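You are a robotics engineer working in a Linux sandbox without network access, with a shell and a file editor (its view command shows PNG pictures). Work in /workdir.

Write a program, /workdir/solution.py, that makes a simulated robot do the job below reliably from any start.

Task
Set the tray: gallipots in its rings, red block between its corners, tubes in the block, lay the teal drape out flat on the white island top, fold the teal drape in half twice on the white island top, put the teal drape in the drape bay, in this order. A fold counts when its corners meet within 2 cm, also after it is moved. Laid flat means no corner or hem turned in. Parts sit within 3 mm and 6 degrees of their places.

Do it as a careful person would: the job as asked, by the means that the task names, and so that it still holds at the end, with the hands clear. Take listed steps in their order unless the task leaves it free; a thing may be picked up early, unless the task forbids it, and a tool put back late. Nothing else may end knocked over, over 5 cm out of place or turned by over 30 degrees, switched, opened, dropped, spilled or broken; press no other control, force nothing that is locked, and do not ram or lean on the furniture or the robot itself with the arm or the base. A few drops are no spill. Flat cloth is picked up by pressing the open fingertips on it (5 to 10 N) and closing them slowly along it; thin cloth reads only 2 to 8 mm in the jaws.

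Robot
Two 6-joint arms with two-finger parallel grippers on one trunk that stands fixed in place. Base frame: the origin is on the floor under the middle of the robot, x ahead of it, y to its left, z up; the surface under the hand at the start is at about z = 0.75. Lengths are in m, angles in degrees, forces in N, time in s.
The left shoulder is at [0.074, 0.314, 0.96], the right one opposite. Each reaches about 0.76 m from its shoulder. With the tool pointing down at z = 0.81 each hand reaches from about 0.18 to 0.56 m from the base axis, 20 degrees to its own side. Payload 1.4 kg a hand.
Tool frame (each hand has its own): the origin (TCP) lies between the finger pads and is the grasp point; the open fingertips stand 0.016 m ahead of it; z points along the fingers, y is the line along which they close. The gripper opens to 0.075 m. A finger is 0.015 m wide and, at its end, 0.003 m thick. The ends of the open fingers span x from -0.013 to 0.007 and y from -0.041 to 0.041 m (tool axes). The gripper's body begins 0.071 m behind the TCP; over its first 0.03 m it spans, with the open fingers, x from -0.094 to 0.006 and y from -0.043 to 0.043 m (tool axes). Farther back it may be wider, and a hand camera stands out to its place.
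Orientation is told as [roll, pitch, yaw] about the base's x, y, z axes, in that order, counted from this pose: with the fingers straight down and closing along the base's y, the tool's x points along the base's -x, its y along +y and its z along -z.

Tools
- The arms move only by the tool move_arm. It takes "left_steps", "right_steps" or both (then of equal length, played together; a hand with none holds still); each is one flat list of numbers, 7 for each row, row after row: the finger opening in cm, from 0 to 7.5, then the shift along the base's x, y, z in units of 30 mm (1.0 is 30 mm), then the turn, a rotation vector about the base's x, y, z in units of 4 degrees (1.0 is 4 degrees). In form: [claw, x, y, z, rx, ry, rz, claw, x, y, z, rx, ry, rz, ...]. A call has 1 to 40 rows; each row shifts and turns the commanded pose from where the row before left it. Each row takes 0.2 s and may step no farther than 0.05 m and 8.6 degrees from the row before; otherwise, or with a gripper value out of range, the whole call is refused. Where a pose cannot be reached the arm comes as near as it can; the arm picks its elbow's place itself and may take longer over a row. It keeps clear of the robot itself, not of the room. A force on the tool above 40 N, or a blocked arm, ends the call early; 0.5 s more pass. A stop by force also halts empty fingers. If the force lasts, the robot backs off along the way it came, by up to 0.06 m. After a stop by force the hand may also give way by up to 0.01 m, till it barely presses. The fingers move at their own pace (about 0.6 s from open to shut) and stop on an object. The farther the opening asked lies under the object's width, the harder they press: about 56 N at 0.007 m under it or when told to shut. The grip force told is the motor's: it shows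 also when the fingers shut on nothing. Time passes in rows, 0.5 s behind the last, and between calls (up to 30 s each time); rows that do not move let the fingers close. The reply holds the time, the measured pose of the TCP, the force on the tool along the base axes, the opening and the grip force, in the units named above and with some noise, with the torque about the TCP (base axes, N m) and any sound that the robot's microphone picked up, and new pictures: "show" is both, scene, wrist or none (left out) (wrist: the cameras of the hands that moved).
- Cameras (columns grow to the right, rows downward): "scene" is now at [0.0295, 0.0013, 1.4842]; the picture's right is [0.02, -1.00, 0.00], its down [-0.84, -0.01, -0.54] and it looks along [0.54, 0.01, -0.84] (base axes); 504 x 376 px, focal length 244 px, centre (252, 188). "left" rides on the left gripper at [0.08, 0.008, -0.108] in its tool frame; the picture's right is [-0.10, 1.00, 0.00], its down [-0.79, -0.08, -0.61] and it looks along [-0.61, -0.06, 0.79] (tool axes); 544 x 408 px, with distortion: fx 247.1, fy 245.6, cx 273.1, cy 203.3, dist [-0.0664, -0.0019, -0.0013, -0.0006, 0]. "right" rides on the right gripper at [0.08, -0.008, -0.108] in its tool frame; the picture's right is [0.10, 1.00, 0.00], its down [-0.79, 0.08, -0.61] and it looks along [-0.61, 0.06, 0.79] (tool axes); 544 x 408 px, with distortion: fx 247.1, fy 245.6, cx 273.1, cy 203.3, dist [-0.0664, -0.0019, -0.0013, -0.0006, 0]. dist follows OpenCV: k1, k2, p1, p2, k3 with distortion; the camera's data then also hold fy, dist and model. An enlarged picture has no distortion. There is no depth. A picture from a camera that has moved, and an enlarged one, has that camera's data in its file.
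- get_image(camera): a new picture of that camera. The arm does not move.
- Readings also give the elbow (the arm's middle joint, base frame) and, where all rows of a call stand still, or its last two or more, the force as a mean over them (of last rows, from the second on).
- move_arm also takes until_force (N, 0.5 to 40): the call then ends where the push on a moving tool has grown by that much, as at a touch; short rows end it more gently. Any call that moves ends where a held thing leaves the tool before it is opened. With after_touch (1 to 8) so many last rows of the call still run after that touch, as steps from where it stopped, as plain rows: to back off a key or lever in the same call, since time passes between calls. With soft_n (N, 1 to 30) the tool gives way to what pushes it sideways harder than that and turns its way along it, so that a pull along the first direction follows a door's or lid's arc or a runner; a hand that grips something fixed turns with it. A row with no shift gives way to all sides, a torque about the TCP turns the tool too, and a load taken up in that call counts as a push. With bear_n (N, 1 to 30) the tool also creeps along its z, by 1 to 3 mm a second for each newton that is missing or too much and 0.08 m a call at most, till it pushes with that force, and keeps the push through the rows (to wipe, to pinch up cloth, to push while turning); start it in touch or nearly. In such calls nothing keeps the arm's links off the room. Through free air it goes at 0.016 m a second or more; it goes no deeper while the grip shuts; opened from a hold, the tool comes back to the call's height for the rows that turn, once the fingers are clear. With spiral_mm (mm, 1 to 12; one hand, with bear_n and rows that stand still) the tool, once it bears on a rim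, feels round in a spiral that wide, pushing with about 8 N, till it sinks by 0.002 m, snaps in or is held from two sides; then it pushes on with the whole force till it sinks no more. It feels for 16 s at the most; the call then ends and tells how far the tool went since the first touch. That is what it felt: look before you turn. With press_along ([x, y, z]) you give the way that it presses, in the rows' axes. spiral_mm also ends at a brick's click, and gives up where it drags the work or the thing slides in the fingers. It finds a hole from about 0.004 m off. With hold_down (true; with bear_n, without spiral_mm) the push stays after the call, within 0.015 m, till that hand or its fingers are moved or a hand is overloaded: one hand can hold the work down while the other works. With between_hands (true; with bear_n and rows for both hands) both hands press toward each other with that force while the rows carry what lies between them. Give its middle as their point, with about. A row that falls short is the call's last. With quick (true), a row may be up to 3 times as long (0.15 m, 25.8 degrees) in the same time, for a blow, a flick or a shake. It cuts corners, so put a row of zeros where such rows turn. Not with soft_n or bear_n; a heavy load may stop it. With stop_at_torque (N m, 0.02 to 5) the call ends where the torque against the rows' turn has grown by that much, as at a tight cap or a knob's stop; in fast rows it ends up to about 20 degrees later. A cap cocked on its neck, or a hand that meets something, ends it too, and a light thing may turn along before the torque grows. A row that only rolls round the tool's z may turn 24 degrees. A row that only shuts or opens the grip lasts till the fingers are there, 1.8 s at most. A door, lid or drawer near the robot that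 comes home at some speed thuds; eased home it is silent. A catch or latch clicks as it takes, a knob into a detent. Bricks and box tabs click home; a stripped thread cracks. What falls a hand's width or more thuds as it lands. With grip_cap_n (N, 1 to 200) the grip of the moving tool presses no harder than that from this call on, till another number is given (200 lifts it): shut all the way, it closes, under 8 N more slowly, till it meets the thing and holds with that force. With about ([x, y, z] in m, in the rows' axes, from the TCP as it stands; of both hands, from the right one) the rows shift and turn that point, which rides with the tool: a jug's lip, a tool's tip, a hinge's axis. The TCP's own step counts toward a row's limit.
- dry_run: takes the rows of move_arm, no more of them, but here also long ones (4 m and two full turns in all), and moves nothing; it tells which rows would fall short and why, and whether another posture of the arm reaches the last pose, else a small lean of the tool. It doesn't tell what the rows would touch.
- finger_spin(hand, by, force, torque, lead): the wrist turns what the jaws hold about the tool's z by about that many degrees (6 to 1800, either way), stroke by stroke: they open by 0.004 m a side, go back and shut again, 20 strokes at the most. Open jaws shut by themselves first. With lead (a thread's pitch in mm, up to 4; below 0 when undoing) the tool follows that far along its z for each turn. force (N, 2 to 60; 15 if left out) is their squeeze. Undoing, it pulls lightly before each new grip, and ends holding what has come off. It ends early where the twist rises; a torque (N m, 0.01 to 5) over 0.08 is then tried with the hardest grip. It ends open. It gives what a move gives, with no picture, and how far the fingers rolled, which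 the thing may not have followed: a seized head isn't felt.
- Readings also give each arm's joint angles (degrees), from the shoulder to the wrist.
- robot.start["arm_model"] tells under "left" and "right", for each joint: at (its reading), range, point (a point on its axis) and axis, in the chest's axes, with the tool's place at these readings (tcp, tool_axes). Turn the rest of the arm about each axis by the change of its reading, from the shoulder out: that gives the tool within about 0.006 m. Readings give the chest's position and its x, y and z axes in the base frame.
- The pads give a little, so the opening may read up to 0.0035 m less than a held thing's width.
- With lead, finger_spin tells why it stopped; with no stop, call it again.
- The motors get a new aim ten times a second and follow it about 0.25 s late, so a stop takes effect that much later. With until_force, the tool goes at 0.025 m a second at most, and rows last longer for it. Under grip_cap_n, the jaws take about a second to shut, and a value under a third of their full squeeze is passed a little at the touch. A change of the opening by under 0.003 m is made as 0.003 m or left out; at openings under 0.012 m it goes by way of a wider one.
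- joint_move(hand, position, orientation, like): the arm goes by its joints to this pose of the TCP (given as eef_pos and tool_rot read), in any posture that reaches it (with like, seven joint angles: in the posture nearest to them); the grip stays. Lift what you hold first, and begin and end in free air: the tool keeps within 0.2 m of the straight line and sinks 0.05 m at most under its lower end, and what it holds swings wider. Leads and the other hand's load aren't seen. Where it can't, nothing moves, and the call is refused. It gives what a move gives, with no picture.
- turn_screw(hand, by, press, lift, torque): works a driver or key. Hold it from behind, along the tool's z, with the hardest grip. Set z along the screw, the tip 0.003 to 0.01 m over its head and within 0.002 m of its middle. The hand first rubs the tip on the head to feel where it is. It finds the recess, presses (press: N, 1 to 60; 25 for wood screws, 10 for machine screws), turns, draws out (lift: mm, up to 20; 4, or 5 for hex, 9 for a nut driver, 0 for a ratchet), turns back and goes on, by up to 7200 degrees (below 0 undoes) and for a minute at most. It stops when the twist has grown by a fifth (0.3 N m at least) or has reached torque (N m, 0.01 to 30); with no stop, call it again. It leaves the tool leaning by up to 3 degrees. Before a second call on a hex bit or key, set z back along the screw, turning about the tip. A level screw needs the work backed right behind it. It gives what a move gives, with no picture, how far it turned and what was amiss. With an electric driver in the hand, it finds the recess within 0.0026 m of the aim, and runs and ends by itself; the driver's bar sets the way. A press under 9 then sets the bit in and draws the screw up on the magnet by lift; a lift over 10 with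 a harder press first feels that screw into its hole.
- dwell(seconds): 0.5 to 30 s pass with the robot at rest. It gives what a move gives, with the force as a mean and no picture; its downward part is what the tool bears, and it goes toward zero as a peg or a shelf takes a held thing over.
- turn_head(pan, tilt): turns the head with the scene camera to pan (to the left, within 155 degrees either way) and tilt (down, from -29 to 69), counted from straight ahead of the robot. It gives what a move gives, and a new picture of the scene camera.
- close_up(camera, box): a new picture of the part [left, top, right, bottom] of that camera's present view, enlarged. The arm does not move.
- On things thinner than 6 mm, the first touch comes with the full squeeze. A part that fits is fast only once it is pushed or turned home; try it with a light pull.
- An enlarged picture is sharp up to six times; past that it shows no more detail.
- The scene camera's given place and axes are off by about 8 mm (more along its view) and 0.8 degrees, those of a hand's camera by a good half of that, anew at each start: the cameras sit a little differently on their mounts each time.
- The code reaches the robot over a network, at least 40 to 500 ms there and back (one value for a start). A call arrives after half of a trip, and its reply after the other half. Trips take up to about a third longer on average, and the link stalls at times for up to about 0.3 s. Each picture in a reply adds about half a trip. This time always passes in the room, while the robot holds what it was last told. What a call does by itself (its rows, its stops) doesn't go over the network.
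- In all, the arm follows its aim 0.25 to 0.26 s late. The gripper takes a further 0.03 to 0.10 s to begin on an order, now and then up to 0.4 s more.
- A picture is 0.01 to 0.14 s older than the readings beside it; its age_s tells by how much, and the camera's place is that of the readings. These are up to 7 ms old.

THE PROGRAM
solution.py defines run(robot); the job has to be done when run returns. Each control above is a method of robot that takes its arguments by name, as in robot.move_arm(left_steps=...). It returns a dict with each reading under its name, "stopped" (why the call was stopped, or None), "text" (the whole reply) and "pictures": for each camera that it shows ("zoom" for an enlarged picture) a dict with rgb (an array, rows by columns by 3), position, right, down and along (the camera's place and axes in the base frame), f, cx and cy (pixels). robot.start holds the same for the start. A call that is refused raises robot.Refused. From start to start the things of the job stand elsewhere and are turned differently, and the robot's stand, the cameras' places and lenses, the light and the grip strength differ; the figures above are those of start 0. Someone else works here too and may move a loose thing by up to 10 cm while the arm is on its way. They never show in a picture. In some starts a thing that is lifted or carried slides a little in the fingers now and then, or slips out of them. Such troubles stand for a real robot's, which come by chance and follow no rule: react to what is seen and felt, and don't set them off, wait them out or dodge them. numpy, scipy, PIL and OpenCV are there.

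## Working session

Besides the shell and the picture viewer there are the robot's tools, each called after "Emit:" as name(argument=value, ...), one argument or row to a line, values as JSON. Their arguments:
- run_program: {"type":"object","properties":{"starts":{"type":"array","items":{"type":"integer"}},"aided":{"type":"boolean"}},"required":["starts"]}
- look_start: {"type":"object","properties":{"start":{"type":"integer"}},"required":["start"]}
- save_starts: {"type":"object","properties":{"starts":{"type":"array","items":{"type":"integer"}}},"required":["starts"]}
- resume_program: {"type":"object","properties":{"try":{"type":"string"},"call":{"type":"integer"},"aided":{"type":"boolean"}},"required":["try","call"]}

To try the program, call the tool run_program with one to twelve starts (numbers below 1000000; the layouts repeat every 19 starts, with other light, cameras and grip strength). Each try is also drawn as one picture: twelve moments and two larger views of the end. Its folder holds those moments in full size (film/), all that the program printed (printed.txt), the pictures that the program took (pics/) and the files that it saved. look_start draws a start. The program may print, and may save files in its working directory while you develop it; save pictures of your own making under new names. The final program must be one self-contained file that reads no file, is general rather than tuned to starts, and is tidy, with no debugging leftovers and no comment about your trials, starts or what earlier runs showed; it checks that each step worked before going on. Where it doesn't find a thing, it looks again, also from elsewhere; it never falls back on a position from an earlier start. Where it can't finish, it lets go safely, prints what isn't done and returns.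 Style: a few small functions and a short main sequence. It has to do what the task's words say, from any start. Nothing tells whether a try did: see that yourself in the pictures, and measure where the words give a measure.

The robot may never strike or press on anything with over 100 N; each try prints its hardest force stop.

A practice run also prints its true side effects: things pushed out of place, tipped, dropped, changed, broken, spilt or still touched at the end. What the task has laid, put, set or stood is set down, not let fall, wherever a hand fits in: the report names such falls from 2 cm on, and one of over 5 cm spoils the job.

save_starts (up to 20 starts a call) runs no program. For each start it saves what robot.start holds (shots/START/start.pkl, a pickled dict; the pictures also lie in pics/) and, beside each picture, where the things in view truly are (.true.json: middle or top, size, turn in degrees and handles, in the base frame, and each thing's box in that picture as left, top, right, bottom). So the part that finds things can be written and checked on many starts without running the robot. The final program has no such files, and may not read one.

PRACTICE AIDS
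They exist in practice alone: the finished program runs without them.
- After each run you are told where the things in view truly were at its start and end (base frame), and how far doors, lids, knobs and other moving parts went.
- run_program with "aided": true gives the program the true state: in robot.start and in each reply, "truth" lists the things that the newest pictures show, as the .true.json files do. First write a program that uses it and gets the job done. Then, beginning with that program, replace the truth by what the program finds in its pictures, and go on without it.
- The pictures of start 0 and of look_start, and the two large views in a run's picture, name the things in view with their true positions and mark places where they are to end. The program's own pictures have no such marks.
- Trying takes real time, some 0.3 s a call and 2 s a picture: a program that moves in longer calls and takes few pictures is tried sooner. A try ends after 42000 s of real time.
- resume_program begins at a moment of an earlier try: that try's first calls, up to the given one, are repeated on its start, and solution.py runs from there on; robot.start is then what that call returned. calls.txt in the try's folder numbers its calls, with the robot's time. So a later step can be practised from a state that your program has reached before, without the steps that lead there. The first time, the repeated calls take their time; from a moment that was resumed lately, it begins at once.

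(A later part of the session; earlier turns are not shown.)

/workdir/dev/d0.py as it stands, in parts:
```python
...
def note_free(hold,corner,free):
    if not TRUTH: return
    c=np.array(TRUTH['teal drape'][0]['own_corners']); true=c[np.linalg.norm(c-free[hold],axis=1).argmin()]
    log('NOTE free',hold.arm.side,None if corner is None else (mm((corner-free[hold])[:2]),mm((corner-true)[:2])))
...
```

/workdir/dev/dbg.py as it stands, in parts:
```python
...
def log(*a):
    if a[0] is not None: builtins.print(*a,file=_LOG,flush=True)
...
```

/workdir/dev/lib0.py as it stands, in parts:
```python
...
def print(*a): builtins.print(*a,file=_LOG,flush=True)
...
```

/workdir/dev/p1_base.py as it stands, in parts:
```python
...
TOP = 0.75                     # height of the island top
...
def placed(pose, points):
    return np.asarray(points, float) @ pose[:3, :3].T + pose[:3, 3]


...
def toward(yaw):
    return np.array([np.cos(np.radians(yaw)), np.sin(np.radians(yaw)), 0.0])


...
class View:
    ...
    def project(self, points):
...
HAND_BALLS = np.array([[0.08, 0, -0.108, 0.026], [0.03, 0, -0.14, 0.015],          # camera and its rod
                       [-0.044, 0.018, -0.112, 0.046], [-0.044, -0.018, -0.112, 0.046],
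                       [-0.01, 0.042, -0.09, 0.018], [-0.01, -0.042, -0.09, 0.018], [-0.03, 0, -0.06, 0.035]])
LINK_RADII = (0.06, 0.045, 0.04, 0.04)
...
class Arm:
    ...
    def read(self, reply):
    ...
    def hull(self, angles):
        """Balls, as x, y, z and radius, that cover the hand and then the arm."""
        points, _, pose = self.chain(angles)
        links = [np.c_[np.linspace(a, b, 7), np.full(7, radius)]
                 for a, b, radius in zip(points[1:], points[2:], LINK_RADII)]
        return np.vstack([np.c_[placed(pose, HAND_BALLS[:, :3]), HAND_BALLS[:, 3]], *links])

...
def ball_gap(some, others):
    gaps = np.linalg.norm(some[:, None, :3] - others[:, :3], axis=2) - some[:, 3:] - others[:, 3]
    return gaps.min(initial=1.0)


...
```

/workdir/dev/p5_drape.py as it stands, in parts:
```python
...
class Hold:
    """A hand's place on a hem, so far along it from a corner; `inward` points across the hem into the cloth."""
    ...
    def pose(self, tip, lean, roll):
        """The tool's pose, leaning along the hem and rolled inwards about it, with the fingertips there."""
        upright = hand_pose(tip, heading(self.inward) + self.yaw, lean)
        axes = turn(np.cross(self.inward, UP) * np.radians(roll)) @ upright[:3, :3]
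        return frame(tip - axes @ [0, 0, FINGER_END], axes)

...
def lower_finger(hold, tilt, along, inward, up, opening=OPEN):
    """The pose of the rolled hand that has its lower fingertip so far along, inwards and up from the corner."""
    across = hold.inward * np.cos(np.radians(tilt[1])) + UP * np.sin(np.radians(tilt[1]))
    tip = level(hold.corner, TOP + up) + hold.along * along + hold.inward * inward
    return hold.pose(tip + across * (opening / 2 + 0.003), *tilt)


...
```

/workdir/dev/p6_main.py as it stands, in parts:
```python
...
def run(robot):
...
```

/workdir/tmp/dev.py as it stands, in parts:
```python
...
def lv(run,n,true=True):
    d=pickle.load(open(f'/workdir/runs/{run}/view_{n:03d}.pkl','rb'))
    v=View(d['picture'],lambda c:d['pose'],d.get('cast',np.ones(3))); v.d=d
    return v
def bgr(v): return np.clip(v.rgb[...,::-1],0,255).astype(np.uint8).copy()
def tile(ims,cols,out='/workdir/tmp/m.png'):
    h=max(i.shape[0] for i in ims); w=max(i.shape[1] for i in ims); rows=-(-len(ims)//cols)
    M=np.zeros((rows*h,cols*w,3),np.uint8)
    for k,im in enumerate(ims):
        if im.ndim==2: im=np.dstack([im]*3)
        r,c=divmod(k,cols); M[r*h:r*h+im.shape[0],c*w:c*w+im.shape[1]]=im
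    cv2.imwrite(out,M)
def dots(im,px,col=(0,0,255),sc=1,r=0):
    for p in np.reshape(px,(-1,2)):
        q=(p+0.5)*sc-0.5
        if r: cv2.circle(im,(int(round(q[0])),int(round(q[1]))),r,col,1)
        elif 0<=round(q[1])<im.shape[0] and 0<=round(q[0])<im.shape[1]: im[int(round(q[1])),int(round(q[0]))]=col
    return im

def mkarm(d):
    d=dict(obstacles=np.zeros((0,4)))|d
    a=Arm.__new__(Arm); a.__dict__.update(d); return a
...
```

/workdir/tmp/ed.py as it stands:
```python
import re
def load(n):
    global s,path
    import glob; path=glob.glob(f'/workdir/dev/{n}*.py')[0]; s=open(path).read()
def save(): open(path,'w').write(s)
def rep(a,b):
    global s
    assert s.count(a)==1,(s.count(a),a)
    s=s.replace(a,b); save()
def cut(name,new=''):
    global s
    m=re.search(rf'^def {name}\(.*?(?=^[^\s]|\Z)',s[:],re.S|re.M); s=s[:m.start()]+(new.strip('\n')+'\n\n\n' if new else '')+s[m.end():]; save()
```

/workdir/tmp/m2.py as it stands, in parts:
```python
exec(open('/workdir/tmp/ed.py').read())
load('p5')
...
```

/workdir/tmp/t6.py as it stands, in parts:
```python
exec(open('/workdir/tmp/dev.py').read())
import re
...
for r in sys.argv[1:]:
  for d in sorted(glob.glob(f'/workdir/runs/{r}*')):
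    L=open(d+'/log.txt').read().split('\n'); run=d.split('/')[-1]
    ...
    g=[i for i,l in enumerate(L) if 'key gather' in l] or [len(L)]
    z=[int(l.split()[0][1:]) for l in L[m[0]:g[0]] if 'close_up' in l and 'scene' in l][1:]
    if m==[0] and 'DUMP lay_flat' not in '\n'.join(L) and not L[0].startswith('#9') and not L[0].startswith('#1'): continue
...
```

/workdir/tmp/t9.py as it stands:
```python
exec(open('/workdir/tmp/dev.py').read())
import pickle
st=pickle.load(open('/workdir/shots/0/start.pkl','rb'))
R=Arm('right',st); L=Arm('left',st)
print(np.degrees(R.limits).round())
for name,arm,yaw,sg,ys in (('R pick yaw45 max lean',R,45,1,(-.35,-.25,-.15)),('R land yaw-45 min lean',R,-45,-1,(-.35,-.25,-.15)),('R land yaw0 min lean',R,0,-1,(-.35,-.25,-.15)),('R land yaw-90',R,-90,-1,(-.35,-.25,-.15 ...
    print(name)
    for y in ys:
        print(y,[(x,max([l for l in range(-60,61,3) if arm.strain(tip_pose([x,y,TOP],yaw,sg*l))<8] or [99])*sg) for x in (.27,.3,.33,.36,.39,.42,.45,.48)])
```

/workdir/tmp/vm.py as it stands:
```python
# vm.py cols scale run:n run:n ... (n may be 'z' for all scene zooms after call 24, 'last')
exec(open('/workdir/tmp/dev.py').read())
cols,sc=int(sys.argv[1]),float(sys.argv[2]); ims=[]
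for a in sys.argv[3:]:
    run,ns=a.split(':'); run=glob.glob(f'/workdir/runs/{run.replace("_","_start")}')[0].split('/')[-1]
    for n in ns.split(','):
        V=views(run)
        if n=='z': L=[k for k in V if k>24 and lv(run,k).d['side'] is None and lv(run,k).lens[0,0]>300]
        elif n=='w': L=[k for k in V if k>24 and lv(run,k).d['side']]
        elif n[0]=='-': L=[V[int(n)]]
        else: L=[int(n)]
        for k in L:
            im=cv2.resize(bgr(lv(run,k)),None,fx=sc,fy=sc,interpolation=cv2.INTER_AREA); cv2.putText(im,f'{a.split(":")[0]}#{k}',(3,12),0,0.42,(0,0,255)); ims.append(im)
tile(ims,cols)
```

```bash
cd /workdir && for s in 79 82 84 86; do echo == $s; sed -n '/DUMP turned/,$p' runs/105_start$s/log.txt | grep -E 'PEEK|trace|NOTE t |missed|gather|size' | head -22 | cut -c1-80 | tr '\n' ';' ; echo; done; grep -B4 -m1 'passed its limit' runs/105_start82/log.txt | cut -c1-520;  grep -B4 -m1 'passed its limit' runs/105_start84/log.txt | cut -c1-520
```

```text
== 79
NOTE size [ 3. 15. -4.  2.] 17;NOTE key gather l 0.0024 lean 30 [11. 19.];PEEK 318;NOTE trace r (18, 54) [384, -227];NOTE trace in [166, 62, 40] (36, 54);PEEKE 324;PEEKC 326;NOTE key traced r 0.0018;PEEKW 328;NOTE t [[1, 10, 22], [12, 13, 28]] max 33;NOTE key missed;PEEK 334;NOTE trace r (12, 54) [380, -234];NOTE trace in [169, 65, 40] (36, 54);PEEKE 340;PEEKC 342;NOTE key traced r 0.0022;PEEKW 344;NOTE t [[1, 12, 23], [9, 22, -2]] max 25;PEEK 354;NOTE trace l (24, 54) [428, -51];NOTE trace in [167, 10, 48] (36, 54);
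== 82
NOTE size [-1. 18. -3.  5.] 16;NOTE key gather l 0.0025 lean 30 [11. 12.];PEEK 303;NOTE trace r (18, 54) [386, -225];NOTE trace in [173, 37, 40] (36, 54);NOTE key missed;PEEK 313;NOTE trace r (18, 54) [385, -224];NOTE trace in [172, 40, 40] (36, 54);PEEKE 319;PEEKC 321;NOTE key traced r 0.0017;PEEKW 323;NOTE t [[1, 9, 21], [25, 54, -8]] max 60;NOTE key missed;NOTE size [-11.  14.  -2. -27.] 19;NOTE key gather l 0.0025 lean 30 [14. 14.];PEEK 356;NOTE trace r (24, 54) [413, -206];NOTE trace in [138, 55, 40] (36, 54);PEEKE 362;PEEKC 364;
== 84
NOTE size [-8. 15.  3.  3.] 17;NOTE key gather l 0.0031 lean 30 [13. 12.];PEEK 321;NOTE trace r (6, 54) [382, -261];NOTE trace in [161, 33, 40] (36, 54);NOTE key missed;PEEK 331;NOTE trace r (6, 54) [382, -261];NOTE trace in [162, 33, 46] (36, 54);PEEKE 337;PEEKC 339;NOTE key traced r 0.0026;PEEKW 341;NOTE t [[1, -4, 15], [1, -4, 2]] max 15;PEEK 351;NOTE trace l (24, 54) [386, -99];NOTE trace in [143, 53, 48] (36, 54);PEEKE 357;PEEKC 359;NOTE key traced l 0.0025;PEEKW 361;NOTE t [[1, -2, 17], [0, -8, -2]] max 17;
== 86
NOTE size [ 1. -2.  2.  8.] 14;NOTE key gather l 0.0023 lean 30 [ 8. 14.];PEEK 309;NOTE trace r (18, 54) [391, -253];NOTE trace in [176, 39, 40] (36, 54);PEEKE 315;PEEKC 317;NOTE key traced r 0.002;PEEKW 319;NOTE t [[-5, -8, 7], [7, 26, 0]] max 26;NOTE key missed;PEEK 325;NOTE trace r (18, 54) [389, -254];NOTE trace in [172, 39, 40] (36, 54);PEEKE 331;PEEKC 333;NOTE key traced r 0.002;PEEKW 335;NOTE t [[-5, -8, 7], [7, 30, 1]] max 30;NOTE key missed;NOTE size [ -2.  -2.   3. -27.] 15;NOTE key gather l 0.007 lean 36 [15. 11.];
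#305 move_arm t=438.6 | r n=2 at [ 0.3695 -0.2218  0.798 ] err [-1.2 -5.6 -5.7][-1.   2.   0.4 -2.  -0.5 -0.4] F[1.3 0.  4. ] w=0.075 g=0.0 
#306 move_arm t=440.7 | r n=7 at [ 0.3667 -0.2213  0.7908] err [-4.  -5.1 -1. ][ 0.3  1.8  1.1 -3.3  1.5 -0.1] F[-7.4  0.4 12. ] w=0.0745 g=0.1 
#307 get_image t=None {'camera': 'right'} taken
NOTE trace in [173, 37, 40] (36, 54)
#308 move_arm t=444.8 | r n=14 at [ 0.428  -0.1171  0.7923] err [-42.1   7.9  -4.2][ 3.6 -1.7  7.8 -5.4  0.   1.5] F[-1.1  0.  -0.3] w=0.075 g=0.0  stops so far: 1, the hardest at 40 N stopped in row 14 (right hand): the force on the tool passed its limit at 40 N (the readings are from after the stop); the commanded pose is now the measured one
#323 move_arm t=524.0 | r n=2 at [ 0.3631 -0.2566  0.8003] err [-3.6 -6.8 -3.9][-0.9  2.1  1.3 -3.4 -0.4 -2.2] F[ 1.5 -1.7  4. ] w=0.0749 g=0.0 
#324 move_arm t=526.2 | r n=7 at [ 0.3625 -0.2575  0.7895] err [-4.2 -7.7 -2.6][-0.4  1.9  1.  -2.6  1.  -1.3] F[-8.3  1.5 11. ] w=0.0744 g=0.1 
#325 get_image t=None {'camera': 'right'} taken
NOTE trace in [161, 33, 40] (36, 54)
#326 move_arm t=530.5 | r n=13 at [ 0.4192 -0.1686  0.7932] err [-36.5  -0.6  -2.8][ 1.7  0.1  7.9 -7.8 -0.2 -0.5] F[0.3 0.5 1.5] w=0.0749 g=0.0  stops so far: 1, the hardest at 40 N stopped in row 13 (right hand): the force on the tool passed its limit at 40 N (the readings are from after the stop); the commanded pose is now the measured one
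```

```bash
cd /workdir && python3 tmp/vm.py 4 0.68 105_79:318,324,326,328 105_82:313,319,321,323 105_86:309,315,317,319 105_84:331,337,339,341
```

```text
(no output)
```

View /workdir/tmp/m.png

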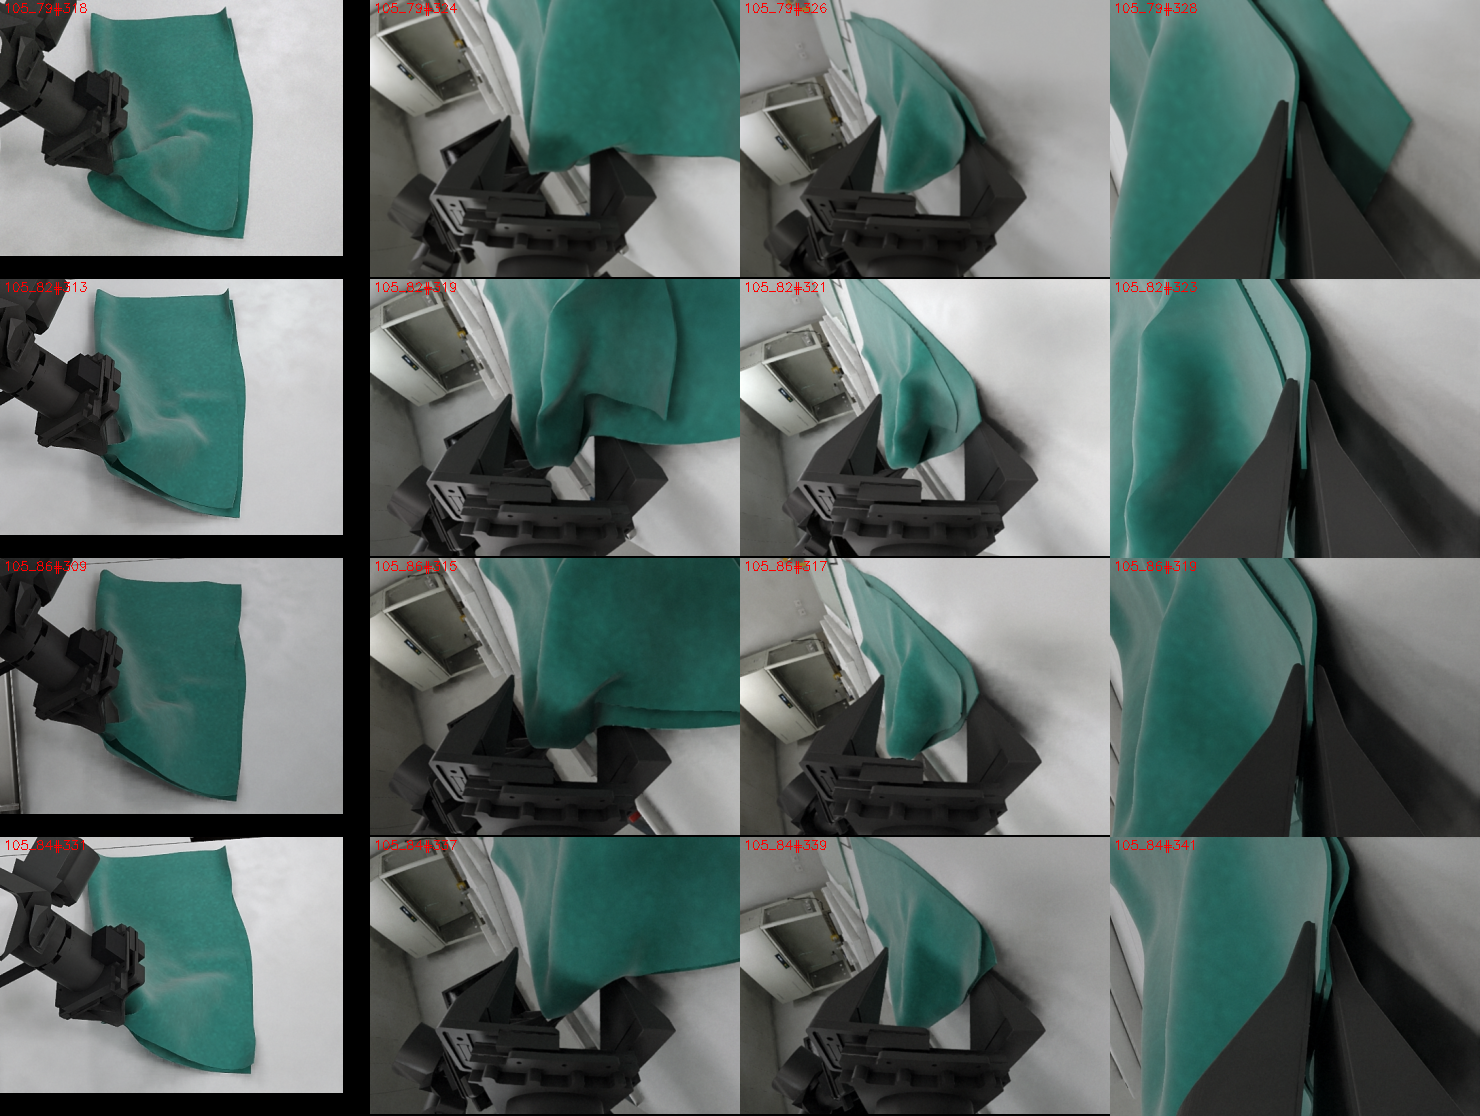

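```bash
cd /workdir && cat > tmp/t7.py <<'EOF'
exec(open('/workdir/tmp/dev.py').read())
import re,ast
mm=lambda v:str((np.asarray(v)*1000).round().astype(int).tolist()).replace(' ','')
for r in sys.argv[1:]:
  for d in sorted(glob.glob(f'/workdir/runs/{r}*')):
    L=open(d+'/log.txt').read().split('\n'); run=d.split('/')[-1]
    g=[i for i,l in enumerate(L) if 'key gather' in l]
    if not g: continue
    g=g[0]; num=lambda l:int(l.split()[0][1:])
    nxt=lambda i,s:min([k for k in range(i,len(L)) if s in L[k]] or [len(L)-1])
    n0=[num(l) for l in L[:g] if 'close_up' in l][-1]
    presses=sum('n=7' in l for l in L[max(k for k in range(g) if 'get_image' in L[k]):g])
    t=nxt(g,'NOTE trace r'); n1=num(L[nxt(t,'get_image')]); m=nxt(t,'missed'); e=nxt(t,'traced r')
    def bc(n):
        c=np.array(lv(run,n).d['truth']['teal drape'][0]['own_corners']); return mm(c[1]-c[2])
    o=[bc(n0),bc(n1)]
    for key in('PEEKE','PEEKC','PEEKW'):
        k=nxt(t,key)
        if k<m: o.append(bc(int(L[k].split()[1])))
    k=nxt(t,'trace in'); n2=[num(l) for l in L[k:] if 'get_image' in l or 'close_up' in l][0]
    dl=lv(run,n2).d['arms'][0][:3,3]-lv(run,n1).d['arms'][0][:3,3]
    mv=re.search(r'err (\[[^\]]*\]).* F(\[[^\]]*\])',L[k+1]); f=lambda s:str([round(float(x)) for x in s[1:-1].split()]).replace(' ','')
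    print(run.replace('start',''),L[g][22:25],L[g][-9:].replace('.','').replace('  ',' '),presses,*o,L[k][14:].replace(' ',''),'dL',mm(dl),'err',f(mv[1]),'F',f(mv[2]),L[e][-2:] if e<m else 'STOP')
EOF
python3 tmp/t7.py 100 101 104 105
```

```text
100_37 25  [11 10] 2 [7,-18,3] [5,-11,3] [5,-14,2] [4,-8,1] [3,-9,0] [167,47,40](36,54) dL [0,0,0] err [-5,0,-2] F [-11,-4,8] 25
100_38 25  [12 9] 2 [9,-4,18] [6,-3,18] [6,-6,17] [7,-8,7] [2,-10,0] [165,42,40](36,54) dL [3,1,0] err [3,0,-4] F [-2,-1,1] 26
100_41 3 l [ 6 12] 1 [9,-3,14] [7,-1,13] [8,-3,13] [12,-1,10] [4,-5,0] [161,47,40](36,54) dL [3,3,0] err [-8,1,-5] F [-4,-1,3] 24
100_46 31  [11 11] 1 [6,-10,11] [4,-10,11] [2,-11,10] [4,-9,4] [1,-10,1] [153,42,40](36,54) dL [5,4,-1] err [0,1,0] F [-2,0,2] 24
100_47 2 l [11 14] 1 [6,-4,10] [5,-4,10] [5,-7,10] [10,-1,9] [3,-3,0] [174,31,46](36,54) dL [0,0,0] err [10,-8,3] F [-2,0,3] 26
100_51 37  [12 9] 1 [0,-3,15] [0,-1,15] [0,-2,15] [2,0,11] [-2,-1,4] [166,40,40](36,54) dL [8,4,0] err [-8,7,-5] F [-6,0,3] 26
100_52 23  [11 14] 1 [5,-2,10] [0,3,12] [1,4,13] [5,6,12] [-1,4,2] [174,36,40](36,54) dL [0,0,0] err [8,-4,1] F [-2,0,1] 27
100_54 23  [10 11] 1 [6,-10,17] [3,-8,14] [2,-9,13] [1,-9,0] [0,-8,0] [165,47,46](36,54) dL [1,0,0] err [-2,0,-4] F [-3,-2,2] 27
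100_55 3 l [ 8 10] 1 [8,-8,12] [5,-5,13] [3,-9,12] [4,-8,4] [3,-7,1] [158,35,40](36,54) dL [6,5,0] err [-2,6,1] F [-5,-1,3] 26
101_57 31  [15 10] 2 [8,-8,13] [2,-3,13] [0,-1,14] [0,0,8] [-1,0,4] [159,43,40](36,54) dL [1,1,0] err [4,-4,-2] F [-3,0,2] 25
101_58 31  [17 12] 3 [7,-1,17] [4,5,17] [3,2,16] [4,2,12] [0,3,3] [170,39,46](36,54) dL [0,0,0] err [0,-4,2] F [-2,-1,2] 26
101_59 28  [14 8] 2 [2,-9,11] [1,-4,11] [1,-6,11] [1,-1,6] [0,-1,3] [157,36,40](36,54) dL [4,3,0] err [-4,4,-4] F [-4,0,1] 25
101_61 24  [ 8 12] 2 [8,-8,12] [5,-4,11] [2,-7,12] [1,0,8] [-1,2,3] [165,37,40](36,54) dL [0,0,0] err [0,0,2] F [-2,0,2] 26
101_62 23  [ 9 12] 1 [15,1,20] [10,5,15] [10,3,15] [17,15,14] [6,8,-2] [172,46,40](36,54) dL [0,0,0] err [-1,-3,0] F [-2,0,2] 23
101_63 23  [12 9] 1 [6,-4,11] [5,-2,10] [5,-3,10] [3,-4,0] [3,-4,-1] [184,33,46](36,54) dL [0,0,0] err [-2,-4,-2] F [-3,0,3] 25
101_64 23  [10 10] 1 [7,-1,11] [3,5,10] [4,3,10] [3,3,2] [2,5,0] [176,40,40](36,54) dL [6,6,-1] err [-7,3,-6] F [-4,1,1] 25
101_66 22  [ 8 11] 2 [6,2,14] [5,3,10] [5,2,9] [3,2,1] [2,2,0] [182,35,40](36,54) dL [5,2,3] err [0,3,1] F [-3,0,1] 24
101_67 22  [ 9 11] 1 [6,1,14] [2,6,12] [2,4,12] [3,3,5] [2,4,2] [172,37,40](36,54) dL [2,2,0] err [1,0,-4] F [-4,0,4] 26
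101_68 23  [ 7 10] 3 [2,0,13] [-3,7,10] [-3,8,11] [-1,6,9] [-5,7,5] [168,25,40](36,54) dL [0,0,0] err [2,1,0] F [-2,0,3] 25
104_43 27  [11 10] 2 [4,-12,11] [4,-6,8] [3,-4,9] [3,-2,2] [2,-1,0] [166,44,40](36,54) dL [7,4,0] err [-6,11,1] F [-7,-1,3] 26
104_63 25  [ 8 10] 1 [8,-5,18] [7,-8,17] [7,-9,15] [12,-6,11] [2,-11,-1] [168,38,40](36,54) dL [5,4,0] err [-5,8,1] F [-6,-1,2] 25
104_65 26  [11 11] 2 [5,-10,11] [3,-10,9] [2,-13,8] [2,-7,3] [0,-7,1] [162,39,40](36,54) dL [0,0,0] err [0,-3,-1] F [-2,1,2] 26
104_69 25  [11 12] 1 [-4,-9,3] [-5,-7,2] [-6,-6,2] [-6,-5,5] [-6,-6,4] [160,29,46](36,54) dL [0,0,0] err [-10,-3,-5] F [-16,-4,14] 25
104_71 23  [12 12] 1 [2,1,17] [1,2,16] [2,-1,15] [3,-4,6] [0,-5,2] [173,30,46](36,48) dL [0,0,0] err [3,-6,0] F [-2,2,0] 27
104_72 31  [15 15] 2 [2,-3,16] [1,-6,15] [-1,-8,15] [2,-8,11] [-2,-11,2] [150,38,46](36,42) dL [0,0,0] err [6,-5,1] F [-2,1,1] 25
104_74 23  [10 11] 1 [6,-3,18] [3,-1,16] [3,-1,16] [4,-6,5] [1,-6,1] [160,34,40](36,54) dL [0,0,0] err [-1,0,-1] F [-2,0,2] 26
105_76 26  [ 9 11] 2 [8,-1,17] [6,1,17] [6,-1,15] [7,-4,5] [2,-5,-1] [180,37,40](36,54) dL [6,4,0] err [-8,6,-2] F [-3,0,2] 26
105_77 32  [14 12] 1 [6,-9,13] [4,-9,12] [2,-13,11] [2,-12,1] [5,-12,4] [152,39,40](36,54) dL [0,0,0] err [-3,-3,3] F [-2,0,2] 25
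105_78 25  [10 13] 2 [9,-7,15] [5,-2,15] [4,-5,11] [7,-2,7] [2,-3,0] [167,39,40](36,54) dL [1,2,0] err [6,-4,3] F [-1,0,2] 25
105_79 24  [11 19] 3 [9,4,17] [8,15,15] [9,15,16] [9,10,5] [12,13,28] [166,62,40](36,54) dL [6,1,3] err [-4,4,3] F [-4,0,2] 18
105_80 22  [14 13] 2 [5,-3,14] [4,0,14] [3,-2,13] [4,-2,8] [0,0,2] [170,37,46](36,54) dL [0,0,0] err [6,-5,2] F [-2,-1,2] 25
105_81 26  [11 14] 2 [11,0,18] [8,1,17] [7,-1,15] [7,0,7] [3,-1,1] [161,49,40](36,54) dL [4,3,1] err [0,2,1] F [-5,-1,2] 26
105_82 25  [11 12] 1 [8,-10,11] [6,0,10] [173,37,40](36,54) dL [2,-2,10] err [-42,8,-4] F [-1,0,0] STOP
105_83 22  [10 12] 1 [7,-1,17] [4,5,16] [4,2,14] [5,8,15] [0,7,3] [172,39,40](36,54) dL [3,3,0] err [1,-2,-1] F [-3,0,0] 26
105_84 31  [13 12] 2 [6,-6,17] [6,-1,18] [161,33,40](36,54) dL [0,0,0] err [-36,-1,-3] F [0,0,2] STOP
105_85 23  [12 8] 1 [5,2,14] [2,6,13] [2,5,12] [1,6,9] [-1,7,3] [168,43,40](36,54) dL [0,0,0] err [0,-3,4] F [-3,1,0] 26
105_86 23  [ 8 14] 2 [4,-6,14] [3,2,12] [12,24,12] [10,27,6] [7,26,0] [176,39,40](36,54) dL [5,1,0] err [3,0,-2] F [-4,-2,4] 02
105_87 19  [ 9 11] 2 [5,-2,16] [3,0,16] [4,-1,15] [3,-5,5] [1,-3,1] [169,37,40](36,54) dL [2,2,0] err [-5,2,0] F [-3,1,1] 26
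```

```bash
cd /workdir && python3 tmp/vm.py 3 0.9 105_82:307,303 105_86:313 105_84:325 105_79:322 105_82:317
```

```text
(no output)
```

View /workdir/tmp/m.png

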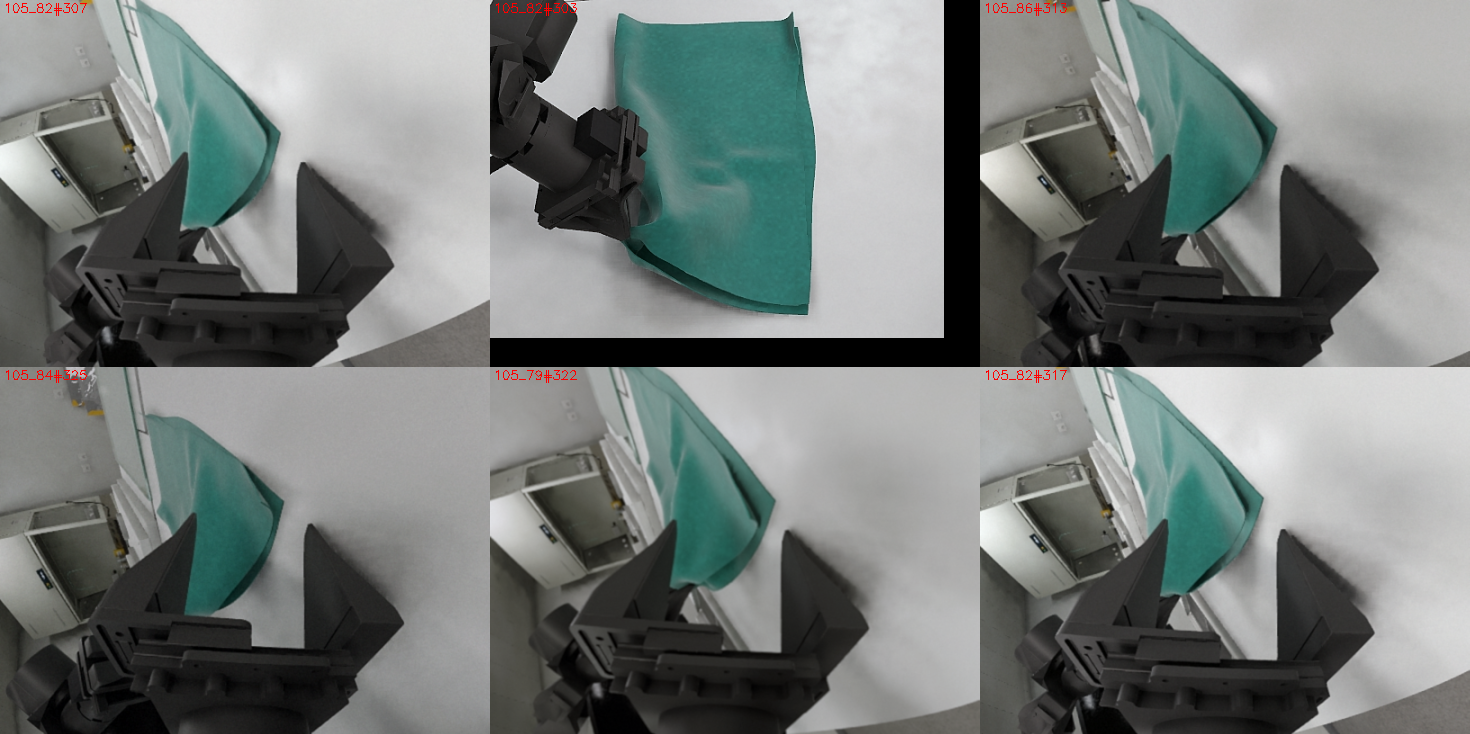

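```bash
cd /workdir && cat > tmp/t8.py <<'EOF'
exec(open('/workdir/tmp/dev.py').read())
import re,ast
mm=lambda v:str((np.asarray(v)*1000).round().astype(int).tolist()).replace(' ','')
R=[]
for r in sys.argv[2:]:
  for d in sorted(glob.glob(f'/workdir/runs/{r}*')):
    L=open(d+'/log.txt').read().split('\n'); run=d.split('/')[-1]
    num=lambda l:int(l.split()[0][1:])
    nxt=lambda i,s:min([k for k in range(i,len(L)) if s in L[k]] or [len(L)-1])
    t=nxt(0,'NOTE trace '+sys.argv[1]); h=int(sys.argv[1]=='l')
    if nxt(t,'PEEKE')>=nxt(t,'missed'): continue
    n1=num(L[nxt(t,'get_image')]); v=lv(run,int(L[nxt(t,'PEEKE')].split()[1])); v1=lv(run,n1)
    dl=v.d['arms'][h][:3,3]-v1.d['arms'][h][:3,3]
    A=[mkarm(s) for s in v.d['state']]; H=[a.hull(a.angles+a.offsets) for a in A]
    G=np.linalg.norm(H[0][:,None,:3]-H[1][:,:3],axis=2)-H[0][:,3:]-H[1][:,3]
    i,j=np.unravel_index(G.argmin(),G.shape)
    R.append((G.min(),run.replace('start',''),mm(dl),int(i),int(j),A[h].pose[:3,2].round(2),np.degrees(A[h].angles-mkarm(v1.d['state'][h]).angles).round(1)))
for r in sorted(R): print(round(r[0]*1000),*r[1:])
EOF
python3 tmp/t8.py r 101 104 105; python3 tmp/t8.py l 101 104 105 | cut -c1-30 | tr '\n' ';'
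```

```text
37 101_61 [0,0,0] 6 6 [-0.02 -0.74 -0.67] [-0.  -0.   0.1 -0.   0.   0. ]
39 101_68 [0,0,0] 6 6 [-0.11 -0.74 -0.67] [0. 0. 0. 0. 0. 0.]
39 105_85 [0,0,0] 6 6 [-0.06 -0.74 -0.67] [0. 0. 0. 0. 0. 0.]
40 101_66 [5,2,3] 6 6 [-0.05 -0.74 -0.67] [-0.4 -0.3 -0.  -0.1  0.6  0.3]
40 104_74 [0,0,0] 6 6 [-0.03 -0.74 -0.67] [0. 0. 0. 0. 0. 0.]
40 104_72 [0,0,0] 6 6 [-0.05 -0.73 -0.69] [0. 0. 0. 0. 0. 0.]
40 101_57 [1,1,0] 6 6 [-0.12 -0.72 -0.68] [-0.1  0.  -0.   0.  -0.  -0.1]
41 105_87 [2,2,0] 6 6 [-0.08 -0.74 -0.67] [-0.2 -0.   0.  -0.1  0.3  0. ]
41 104_63 [5,4,0] 6 6 [-0.16 -0.72 -0.67] [-0.5 -0.1  0.1 -0.2  0.4 -0. ]
41 105_78 [1,2,0] 6 6 [ 0.01 -0.73 -0.68] [-0.2 -0.1  0.   0.2  0.1 -0. ]
42 101_59 [4,3,0] 6 6 [-0.08 -0.73 -0.67] [-0.3 -0.1  0.1 -0.   0.6  0. ]
42 105_77 [0,0,0] 6 6 [-0.14 -0.72 -0.68] [-0.  0. -0.  0. -0. -0.]
42 105_80 [0,0,0] 6 6 [-0.19 -0.71 -0.68] [0. 0. 0. 0. 0. 0.]
42 105_81 [4,3,1] 6 6 [-0.08 -0.74 -0.67] [-0.4 -0.1  0.  -0.4  0.4  0. ]
42 105_83 [3,3,0] 6 6 [-0.11 -0.73 -0.68] [-0.4 -0.   0.  -0.1  0.1  0. ]
42 104_65 [0,0,0] 6 6 [-0.05 -0.74 -0.67] [0. 0. 0. 0. 0. 0.]
42 104_43 [7,4,0] 6 6 [-0.22 -0.71 -0.67] [-0.7 -0.   0.  -0.7  0.3  0.2]
43 101_62 [0,0,0] 6 6 [-0.07 -0.74 -0.67] [0. 0. 0. 0. 0. 0.]
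44 105_76 [6,4,0] 6 6 [-0.09 -0.73 -0.67] [-0.6  0.   0.  -0.6  0.6  0. ]
44 104_71 [0,0,0] 6 6 [-0.06 -0.73 -0.68] [0. 0. 0. 0. 0. 0.]
44 101_67 [2,2,0] 6 6 [-0.11 -0.73 -0.67] [-0.2 -0.   0.   0.   0.4  0.1]
44 105_79 [6,1,3] 6 6 [-0.11 -0.73 -0.67] [-0.4  0.1 -0.7 -0.   0.3 -0.1]
45 105_86 [5,1,0] 6 6 [-0.18 -0.72 -0.67] [-0.2  0.   0.  -0.7  0.5  0. ]
45 101_63 [0,0,0] 6 6 [-0.07 -0.73 -0.67] [0. 0. 0. 0. 0. 0.]
45 101_58 [0,0,0] 6 6 [-0.17 -0.71 -0.68] [-0.  -0.   0.  -0.1  0.   0.1]
47 101_64 [6,6,-1] 6 6 [-0.04 -0.73 -0.68] [-0.7  0.1 -0.1  0.   0.8  0.1]
51 104_69 [0,0,0] 6 6 [-0.03 -0.73 -0.68] [-0.  -0.   0.  -0.   0.   0.1]
40 104_65 [0,0,0] 6 6 [ 0.14  ;41 101_57 [4,-3,1] 6 6 [ 0.21 ;41 105_79 [0,0,0] 6 6 [ 0.19  ;41 101_62 [1,0,0] 6 6 [ 0.15  ;41 101_61 [4,-3,0] 6 6 [ 0.11 ;41 101_66 [0,0,0] 6 6 [ 0.15  ;42 105_80 [4,-5,0] 6 6 [ 0.27 ;42 101_67 [0,0,0] 6 6 [ 0.18  ;42 104_63 [0,0,0] 6 6 [ 0.24  ;43 101_68 [0,0,0] 6 6 [ 0.17  ;43 104_43 [0,0,0] 6 6 [ 0.3   ;43 105_77 [3,-3,0] 6 6 [ 0.22 ;43 105_81 [0,0,0] 6 6 [ 0.17  ;43 105_83 [0,-1,0] 6 6 [ 0.19 ;43 104_69 [4,-4,-1] 6 6 [ 0.12;44 104_74 [14,-11,2] 6 6 [ 0.1;44 105_76 [3,-3,0] 6 6 [ 0.19 ;44 104_71 [7,-6,0] 6 6 [ 0.14 ;44 104_72 [0,0,0] 6 6 [ 0.06  ;44 101_63 [0,0,0] 6 6 [ 0.15  ;44 105_85 [0,0,0] 6 6 [ 0.14  ;44 105_78 [0,0,0] 6 6 [ 0.08  ;45 101_58 [4,-6,-1] 6 6 [ 0.26;45 105_84 [0,0,0] 6 6 [ 0.2   ;46 105_87 [0,0,0] 6 6 [ 0.15  ;46 101_64 [8,-5,1] 6 6 [ 0.17 ;
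```

```bash
cd /workdir && python3 - <<'EOF'
s=open('tmp/t8.py').read()
s=s.replace("    G=np.linalg","""    B=np.array([[x,y,z,0] for x in np.linspace(-0.094,0.006,11) for y in np.linspace(-0.043,0.043,11) for z in (-0.071,-0.086,-0.101)])
    H=[np.c_[placed(a.pose,B[:,:3]),B[:,3]] for a in A]
    G=np.linalg""").replace("int(i),int(j),A[h].pose[:3,2].round(2),np.degrees(A[h].angles-mkarm(v1.d['state'][h]).angles).round(1)","mm(B[i,:3]),mm(B[j,:3]),mm((H[0][i]-H[1][j])[:3])")
open('tmp/t9.py','w').write(s)
EOF
python3 tmp/t9.py r 101 104 105; python3 tmp/t9.py l 101 104 105
```

```text
33 104_72 [0,0,0] [-94,-9,-71] [-94,-43,-71] [0,24,23]
34 101_61 [0,0,0] [-84,-34,-71] [-94,-43,-71] [3,24,25]
35 105_85 [0,0,0] [-84,-34,-71] [-94,-43,-71] [6,25,24]
36 105_80 [0,0,0] [-94,-34,-71] [-94,-43,-71] [8,23,26]
36 105_87 [2,2,0] [-84,-43,-71] [-94,-43,-71] [3,23,27]
36 105_81 [4,3,1] [-84,-43,-71] [-94,-43,-71] [7,25,26]
36 105_78 [1,2,0] [-84,-34,-71] [-94,-43,-71] [0,27,24]
37 105_77 [0,0,0] [-84,-43,-71] [-94,-43,-71] [6,26,25]
37 104_63 [5,4,0] [-84,-43,-71] [-94,-43,-71] [9,22,28]
37 104_43 [7,4,0] [-84,-43,-71] [-94,-43,-71] [19,18,26]
37 101_57 [1,1,0] [-84,-34,-71] [-94,-43,-71] [7,24,27]
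37 101_66 [5,2,3] [-84,-43,-71] [-94,-43,-71] [0,24,28]
37 104_71 [0,0,0] [-94,-17,-71] [-94,-43,-71] [5,27,26]
38 101_59 [4,3,0] [-74,-43,-71] [-94,-43,-71] [6,30,22]
38 105_83 [3,3,0] [-84,-43,-71] [-94,-43,-71] [1,28,25]
38 105_79 [6,1,3] [-84,-43,-71] [-94,-43,-71] [18,20,27]
38 101_58 [0,0,0] [-84,-43,-71] [-94,-43,-71] [6,30,23]
38 105_76 [6,4,0] [-74,-43,-71] [-94,-43,-71] [12,29,22]
39 104_74 [0,0,0] [-74,-34,-71] [-94,-43,-71] [4,30,25]
39 101_68 [0,0,0] [-74,-34,-71] [-94,-43,-71] [1,30,25]
40 101_63 [0,0,0] [-84,-34,-71] [-94,-43,-71] [6,31,24]
40 101_62 [0,0,0] [-84,-43,-71] [-94,-43,-71] [-1,27,30]
40 104_65 [0,0,0] [-74,-34,-71] [-94,-43,-71] [5,33,23]
40 101_64 [6,6,-1] [-84,-43,-71] [-94,-43,-71] [10,25,30]
42 101_67 [2,2,0] [-74,-34,-71] [-94,-43,-71] [7,32,27]
44 105_86 [5,1,0] [-74,-34,-71] [-94,-43,-71] [12,31,29]
45 104_69 [0,0,0] [-84,-43,-71] [-94,-43,-71] [6,34,28]
21 104_71 [7,-6,0] [-94,43,-71] [-94,43,-71] [0,17,-11]
24 104_74 [14,-11,2] [-94,43,-71] [-94,43,-71] [-6,21,-12]
25 105_80 [4,-5,0] [-94,43,-71] [-94,43,-71] [3,19,-15]
27 104_69 [4,-4,-1] [-94,43,-71] [-94,43,-71] [2,23,-13]
28 101_57 [4,-3,1] [-94,43,-71] [-94,43,-71] [9,19,-18]
28 105_77 [3,-3,0] [-94,43,-71] [-94,43,-71] [4,21,-18]
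28 101_58 [4,-6,-1] [-94,43,-71] [-94,43,-71] [5,21,-18]
28 101_61 [4,-3,0] [-94,43,-71] [-94,34,-71] [-1,23,-16]
31 104_65 [0,0,0] [-94,43,-71] [-94,34,-71] [7,22,-21]
31 101_68 [0,0,0] [-94,43,-71] [-94,34,-71] [7,25,-17]
31 101_62 [1,0,0] [-94,43,-71] [-94,26,-71] [4,26,-17]
32 101_67 [0,0,0] [-94,43,-71] [-94,34,-71] [7,24,-19]
32 101_64 [8,-5,1] [-94,43,-71] [-94,43,-71] [5,23,-22]
33 104_43 [0,0,0] [-94,43,-71] [-94,34,-71] [13,23,-19]
33 104_63 [0,0,0] [-94,43,-71] [-94,26,-71] [10,25,-18]
33 105_78 [0,0,0] [-94,43,-71] [-94,34,-71] [-1,26,-20]
34 105_81 [0,0,0] [-94,43,-71] [-94,34,-71] [9,26,-19]
34 105_79 [0,0,0] [-94,43,-71] [-94,26,-71] [9,24,-22]
34 105_76 [3,-3,0] [-94,43,-71] [-94,34,-71] [10,25,-21]
34 105_83 [0,-1,0] [-94,43,-71] [-94,17,-71] [3,29,-17]
34 105_84 [0,0,0] [-94,43,-71] [-94,34,-71] [7,28,-18]
34 104_72 [0,0,0] [-94,43,-71] [-94,34,-71] [1,27,-21]
34 101_66 [0,0,0] [-94,43,-71] [-94,26,-71] [3,24,-25]
36 105_85 [0,0,0] [-94,43,-71] [-94,26,-71] [3,27,-24]
37 105_87 [0,0,0] [-94,43,-71] [-94,26,-71] [2,29,-23]
38 101_63 [0,0,0] [-94,43,-71] [-94,26,-71] [9,28,-24]
```

```bash
cd /workdir && cat > tmp/t10.py <<'EOF'
exec(open('/workdir/tmp/dev.py').read())
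ims=[]
for run,n,h in (('105_start82',303,0),('105_start84',351,1),('105_start84',331,0),('105_start79',354,1)):
    v=lv(run,n); sc=1.3; im=cv2.resize((255*(bgr(v)/255.)**0.55).astype(np.uint8),None,fx=sc,fy=sc); P=v.d['arms'][h]
    for y,c in ((-0.043,(0,0,255)),(0.043,(255,0,0))):
        q=v.project(placed(P,[[-0.094,y,-0.071],[0.006,y,-0.071],[0.006,y,-0.101],[-0.094,y,-0.101]])); cv2.polylines(im,[(q*sc).astype(np.int32)],True,c,1)
    dots(im,v.project(placed(P,[[0,0,0.016],[0.08,0,-0.108]])),(0,255,255),sc,4); ims.append(im)
tile(ims,2)
EOF
python3 tmp/t10.py
```

```text
(no output)
```

View /workdir/tmp/m.png

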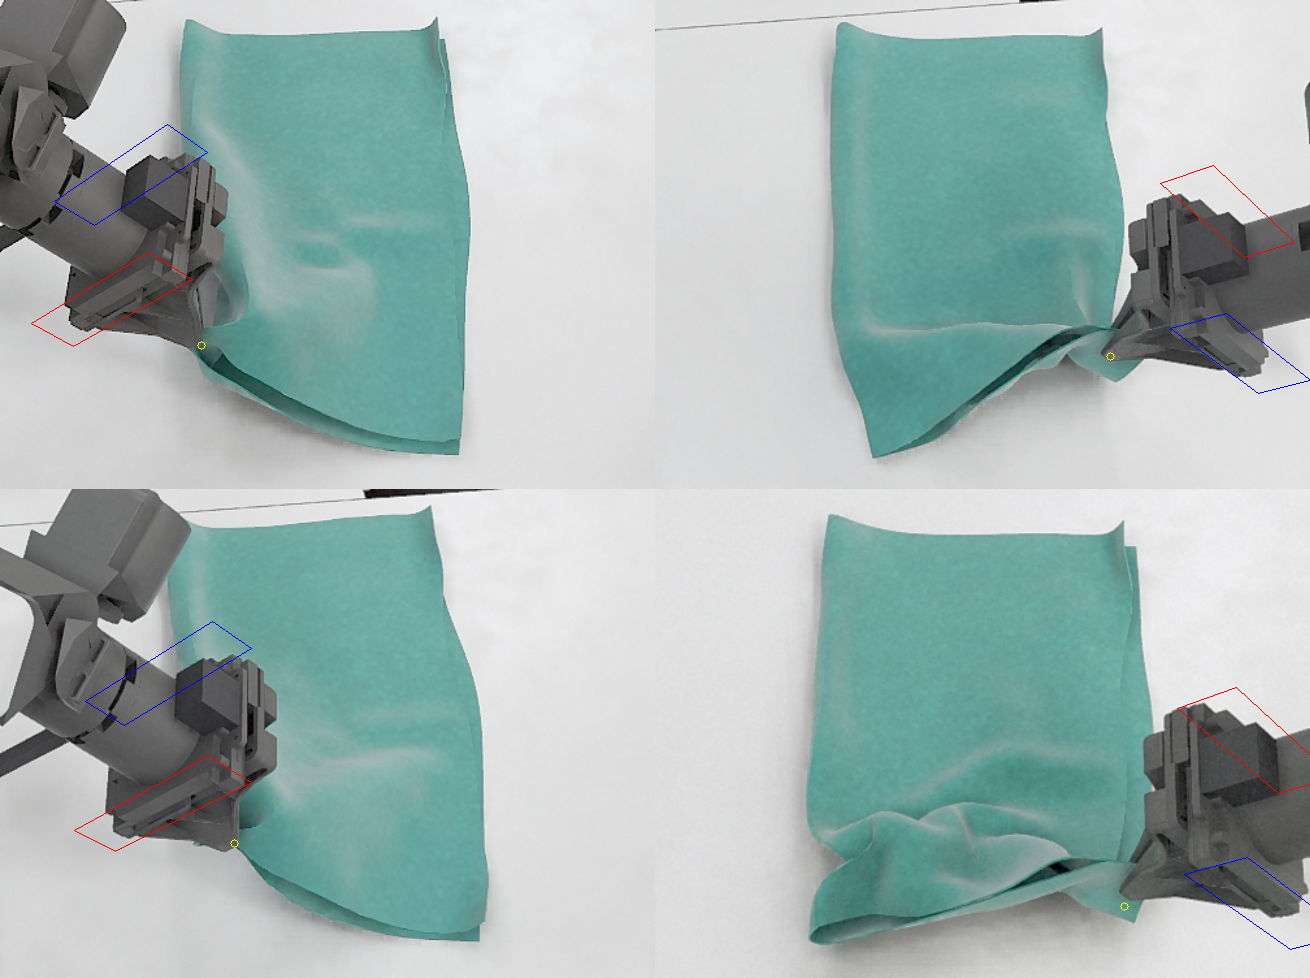

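```bash
cd /workdir && cat > tmp/e.py <<'EOF'
exec(open('/workdir/tmp/ed.py').read())
load('p1')
rep('''[-0.03, 0, -0.06, 0.035]])''','''[-0.03, 0, -0.06, 0.035],
                       [-0.08, 0.03, -0.066, 0.018], [-0.08, 0, -0.066, 0.018], [-0.08, -0.03, -0.066, 0.018]])''')
EOF
python3 tmp/e.py; for s in r l; do python3 tmp/t8.py $s 100 101 104 105 | cut -d' ' -f1,3,4,5 | tr '\n' ';'; echo; done
cat > tmp/t11.py <<'EOF'
exec(open('/workdir/tmp/dev.py').read())
v=lv('105_start82',303); A=[mkarm(s) for s in v.d['state']]
def hb(p): return np.c_[placed(p,HAND_BALLS[:,:3]),HAND_BALLS[:,3]]
for name,lift,taken in(('Lholds',0.055,0.012),('Rholds',0.044,0.014)):
  for lean,roll in ((48,6),(48,0),(54,0),(48,-12),(54,-12),(54,-18),(48,-24),(60,0)):
    h=Hold(A[0],None,toward(-90),0,toward(0),-90); tip=np.array([0.44,-0.09,TOP+lift]); ph=h.pose(tip,lean,roll)
    e=Hold(A[1],tip-[0.038,0.165,0],toward(90),0,toward(0),90); o=[]
    for tilt in((36,54),(42,54)):
      for space in(0.04,0.048):
        along=0.165-space; pe=lower_finger(e,tilt,along,(0.038-taken)*along/0.165+0.032,0.008); o.append(round(1000*ball_gap(hb(ph),hb(pe))))
    print(name,lean,roll,o,'cam',round(1000*(min(hb(ph)[:,2]-HAND_BALLS[:,3])-TOP)),round(1000*(min(hb(pe)[:,2]-HAND_BALLS[:,3])-TOP)))
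EOF
python3 tmp/t11.py
```

```text
12 [0,0,0] 8 9;12 [0,0,0] 9 9;13 [0,0,0] 9 9;13 [0,0,0] 9 9;13 [0,0,0] 6 9;13 [6,5,0] 9 9;14 [1,2,0] 9 9;15 [1,1,0] 9 9;15 [0,0,0] 9 9;15 [2,2,0] 9 9;15 [0,0,0] 9 9;15 [5,2,3] 9 9;15 [3,3,0] 9 9;16 [5,4,-1] 9 9;16 [4,3,1] 9 9;16 [5,4,0] 9 9;16 [0,0,0] 9 9;16 [0,0,0] 9 9;16 [0,0,0] 6 9;17 [0,0,0] 9 9;17 [4,3,0] 9 9;17 [7,4,0] 9 9;17 [1,0,0] 9 9;18 [3,1,0] 6 9;18 [0,0,0] 9 9;18 [0,0,0] 9 9;18 [2,2,0] 6 9;18 [3,3,0] 9 9;19 [6,4,0] 9 9;19 [6,1,3] 9 9;19 [0,0,0] 9 9;19 [5,1,0] 6 9;20 [0,0,0] 9 9;21 [6,6,-1] 9 9;22 [8,4,0] 9 9;23 [0,0,0] 9 9;
4 [7,-6,0] 7 7;5 [5,-5,-1] 7 7;6 [4,-5,0] 7 7;7 [4,-3,1] 7 7;7 [3,-4,1] 7 7;7 [10,-13,0] 7 7;7 [4,-3,0] 7 7;7 [4,-4,-1] 7 7;8 [14,-11,2] 7 7;8 [0,0,0] 7 7;8 [4,-6,0] 7 7;9 [3,-3,0] 7 7;9 [0,0,0] 7 7;9 [0,0,0] 7 7;9 [4,-6,-1] 7 7;10 [0,0,0] 7 7;10 [1,0,0] 7 7;10 [0,0,0] 7 7;11 [0,0,0] 7 7;11 [0,0,0] 7 7;11 [3,-5,0] 7 7;11 [0,0,0] 7 7;11 [0,0,0] 7 7;11 [0,0,0] 7 7;12 [0,0,0] 7 7;12 [3,-3,0] 7 7;12 [0,0,0] 7 7;12 [6,-7,0] 7 7;12 [8,-5,1] 7 7;12 [0,0,0] 7 7;12 [0,0,0] 7 7;13 [0,-1,0] 7 7;14 [0,0,0] 7 7;15 [0,0,0] 7 7;16 [0,0,0] 7 7;
Lholds 48 6 [10, 16, 18, 25] cam 52 37
Lholds 48 0 [13, 19, 21, 27] cam 53 37
Lholds 54 0 [20, 27, 30, 37] cam 37 37
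Lholds 48 -12 [24, 29, 31, 37] cam 52 37
Lholds 54 -12 [30, 36, 38, 45] cam 37 37
Lholds 54 -18 [36, 42, 44, 51] cam 37 37
Lholds 48 -24 [37, 43, 45, 50] cam 50 37
Lholds 60 0 [28, 35, 39, 46] cam 22 37
Rholds 48 6 [3, 9, 12, 20] cam 41 37
Rholds 48 0 [6, 12, 15, 22] cam 42 37
Rholds 54 0 [14, 21, 25, 32] cam 26 37
Rholds 48 -12 [18, 24, 26, 32] cam 41 37
Rholds 54 -12 [25, 31, 34, 41] cam 26 37
Rholds 54 -18 [32, 38, 41, 47] cam 26 37
Rholds 48 -24 [35, 40, 42, 47] cam 39 37
Rholds 60 0 [24, 31, 35, 42] cam 11 37
```

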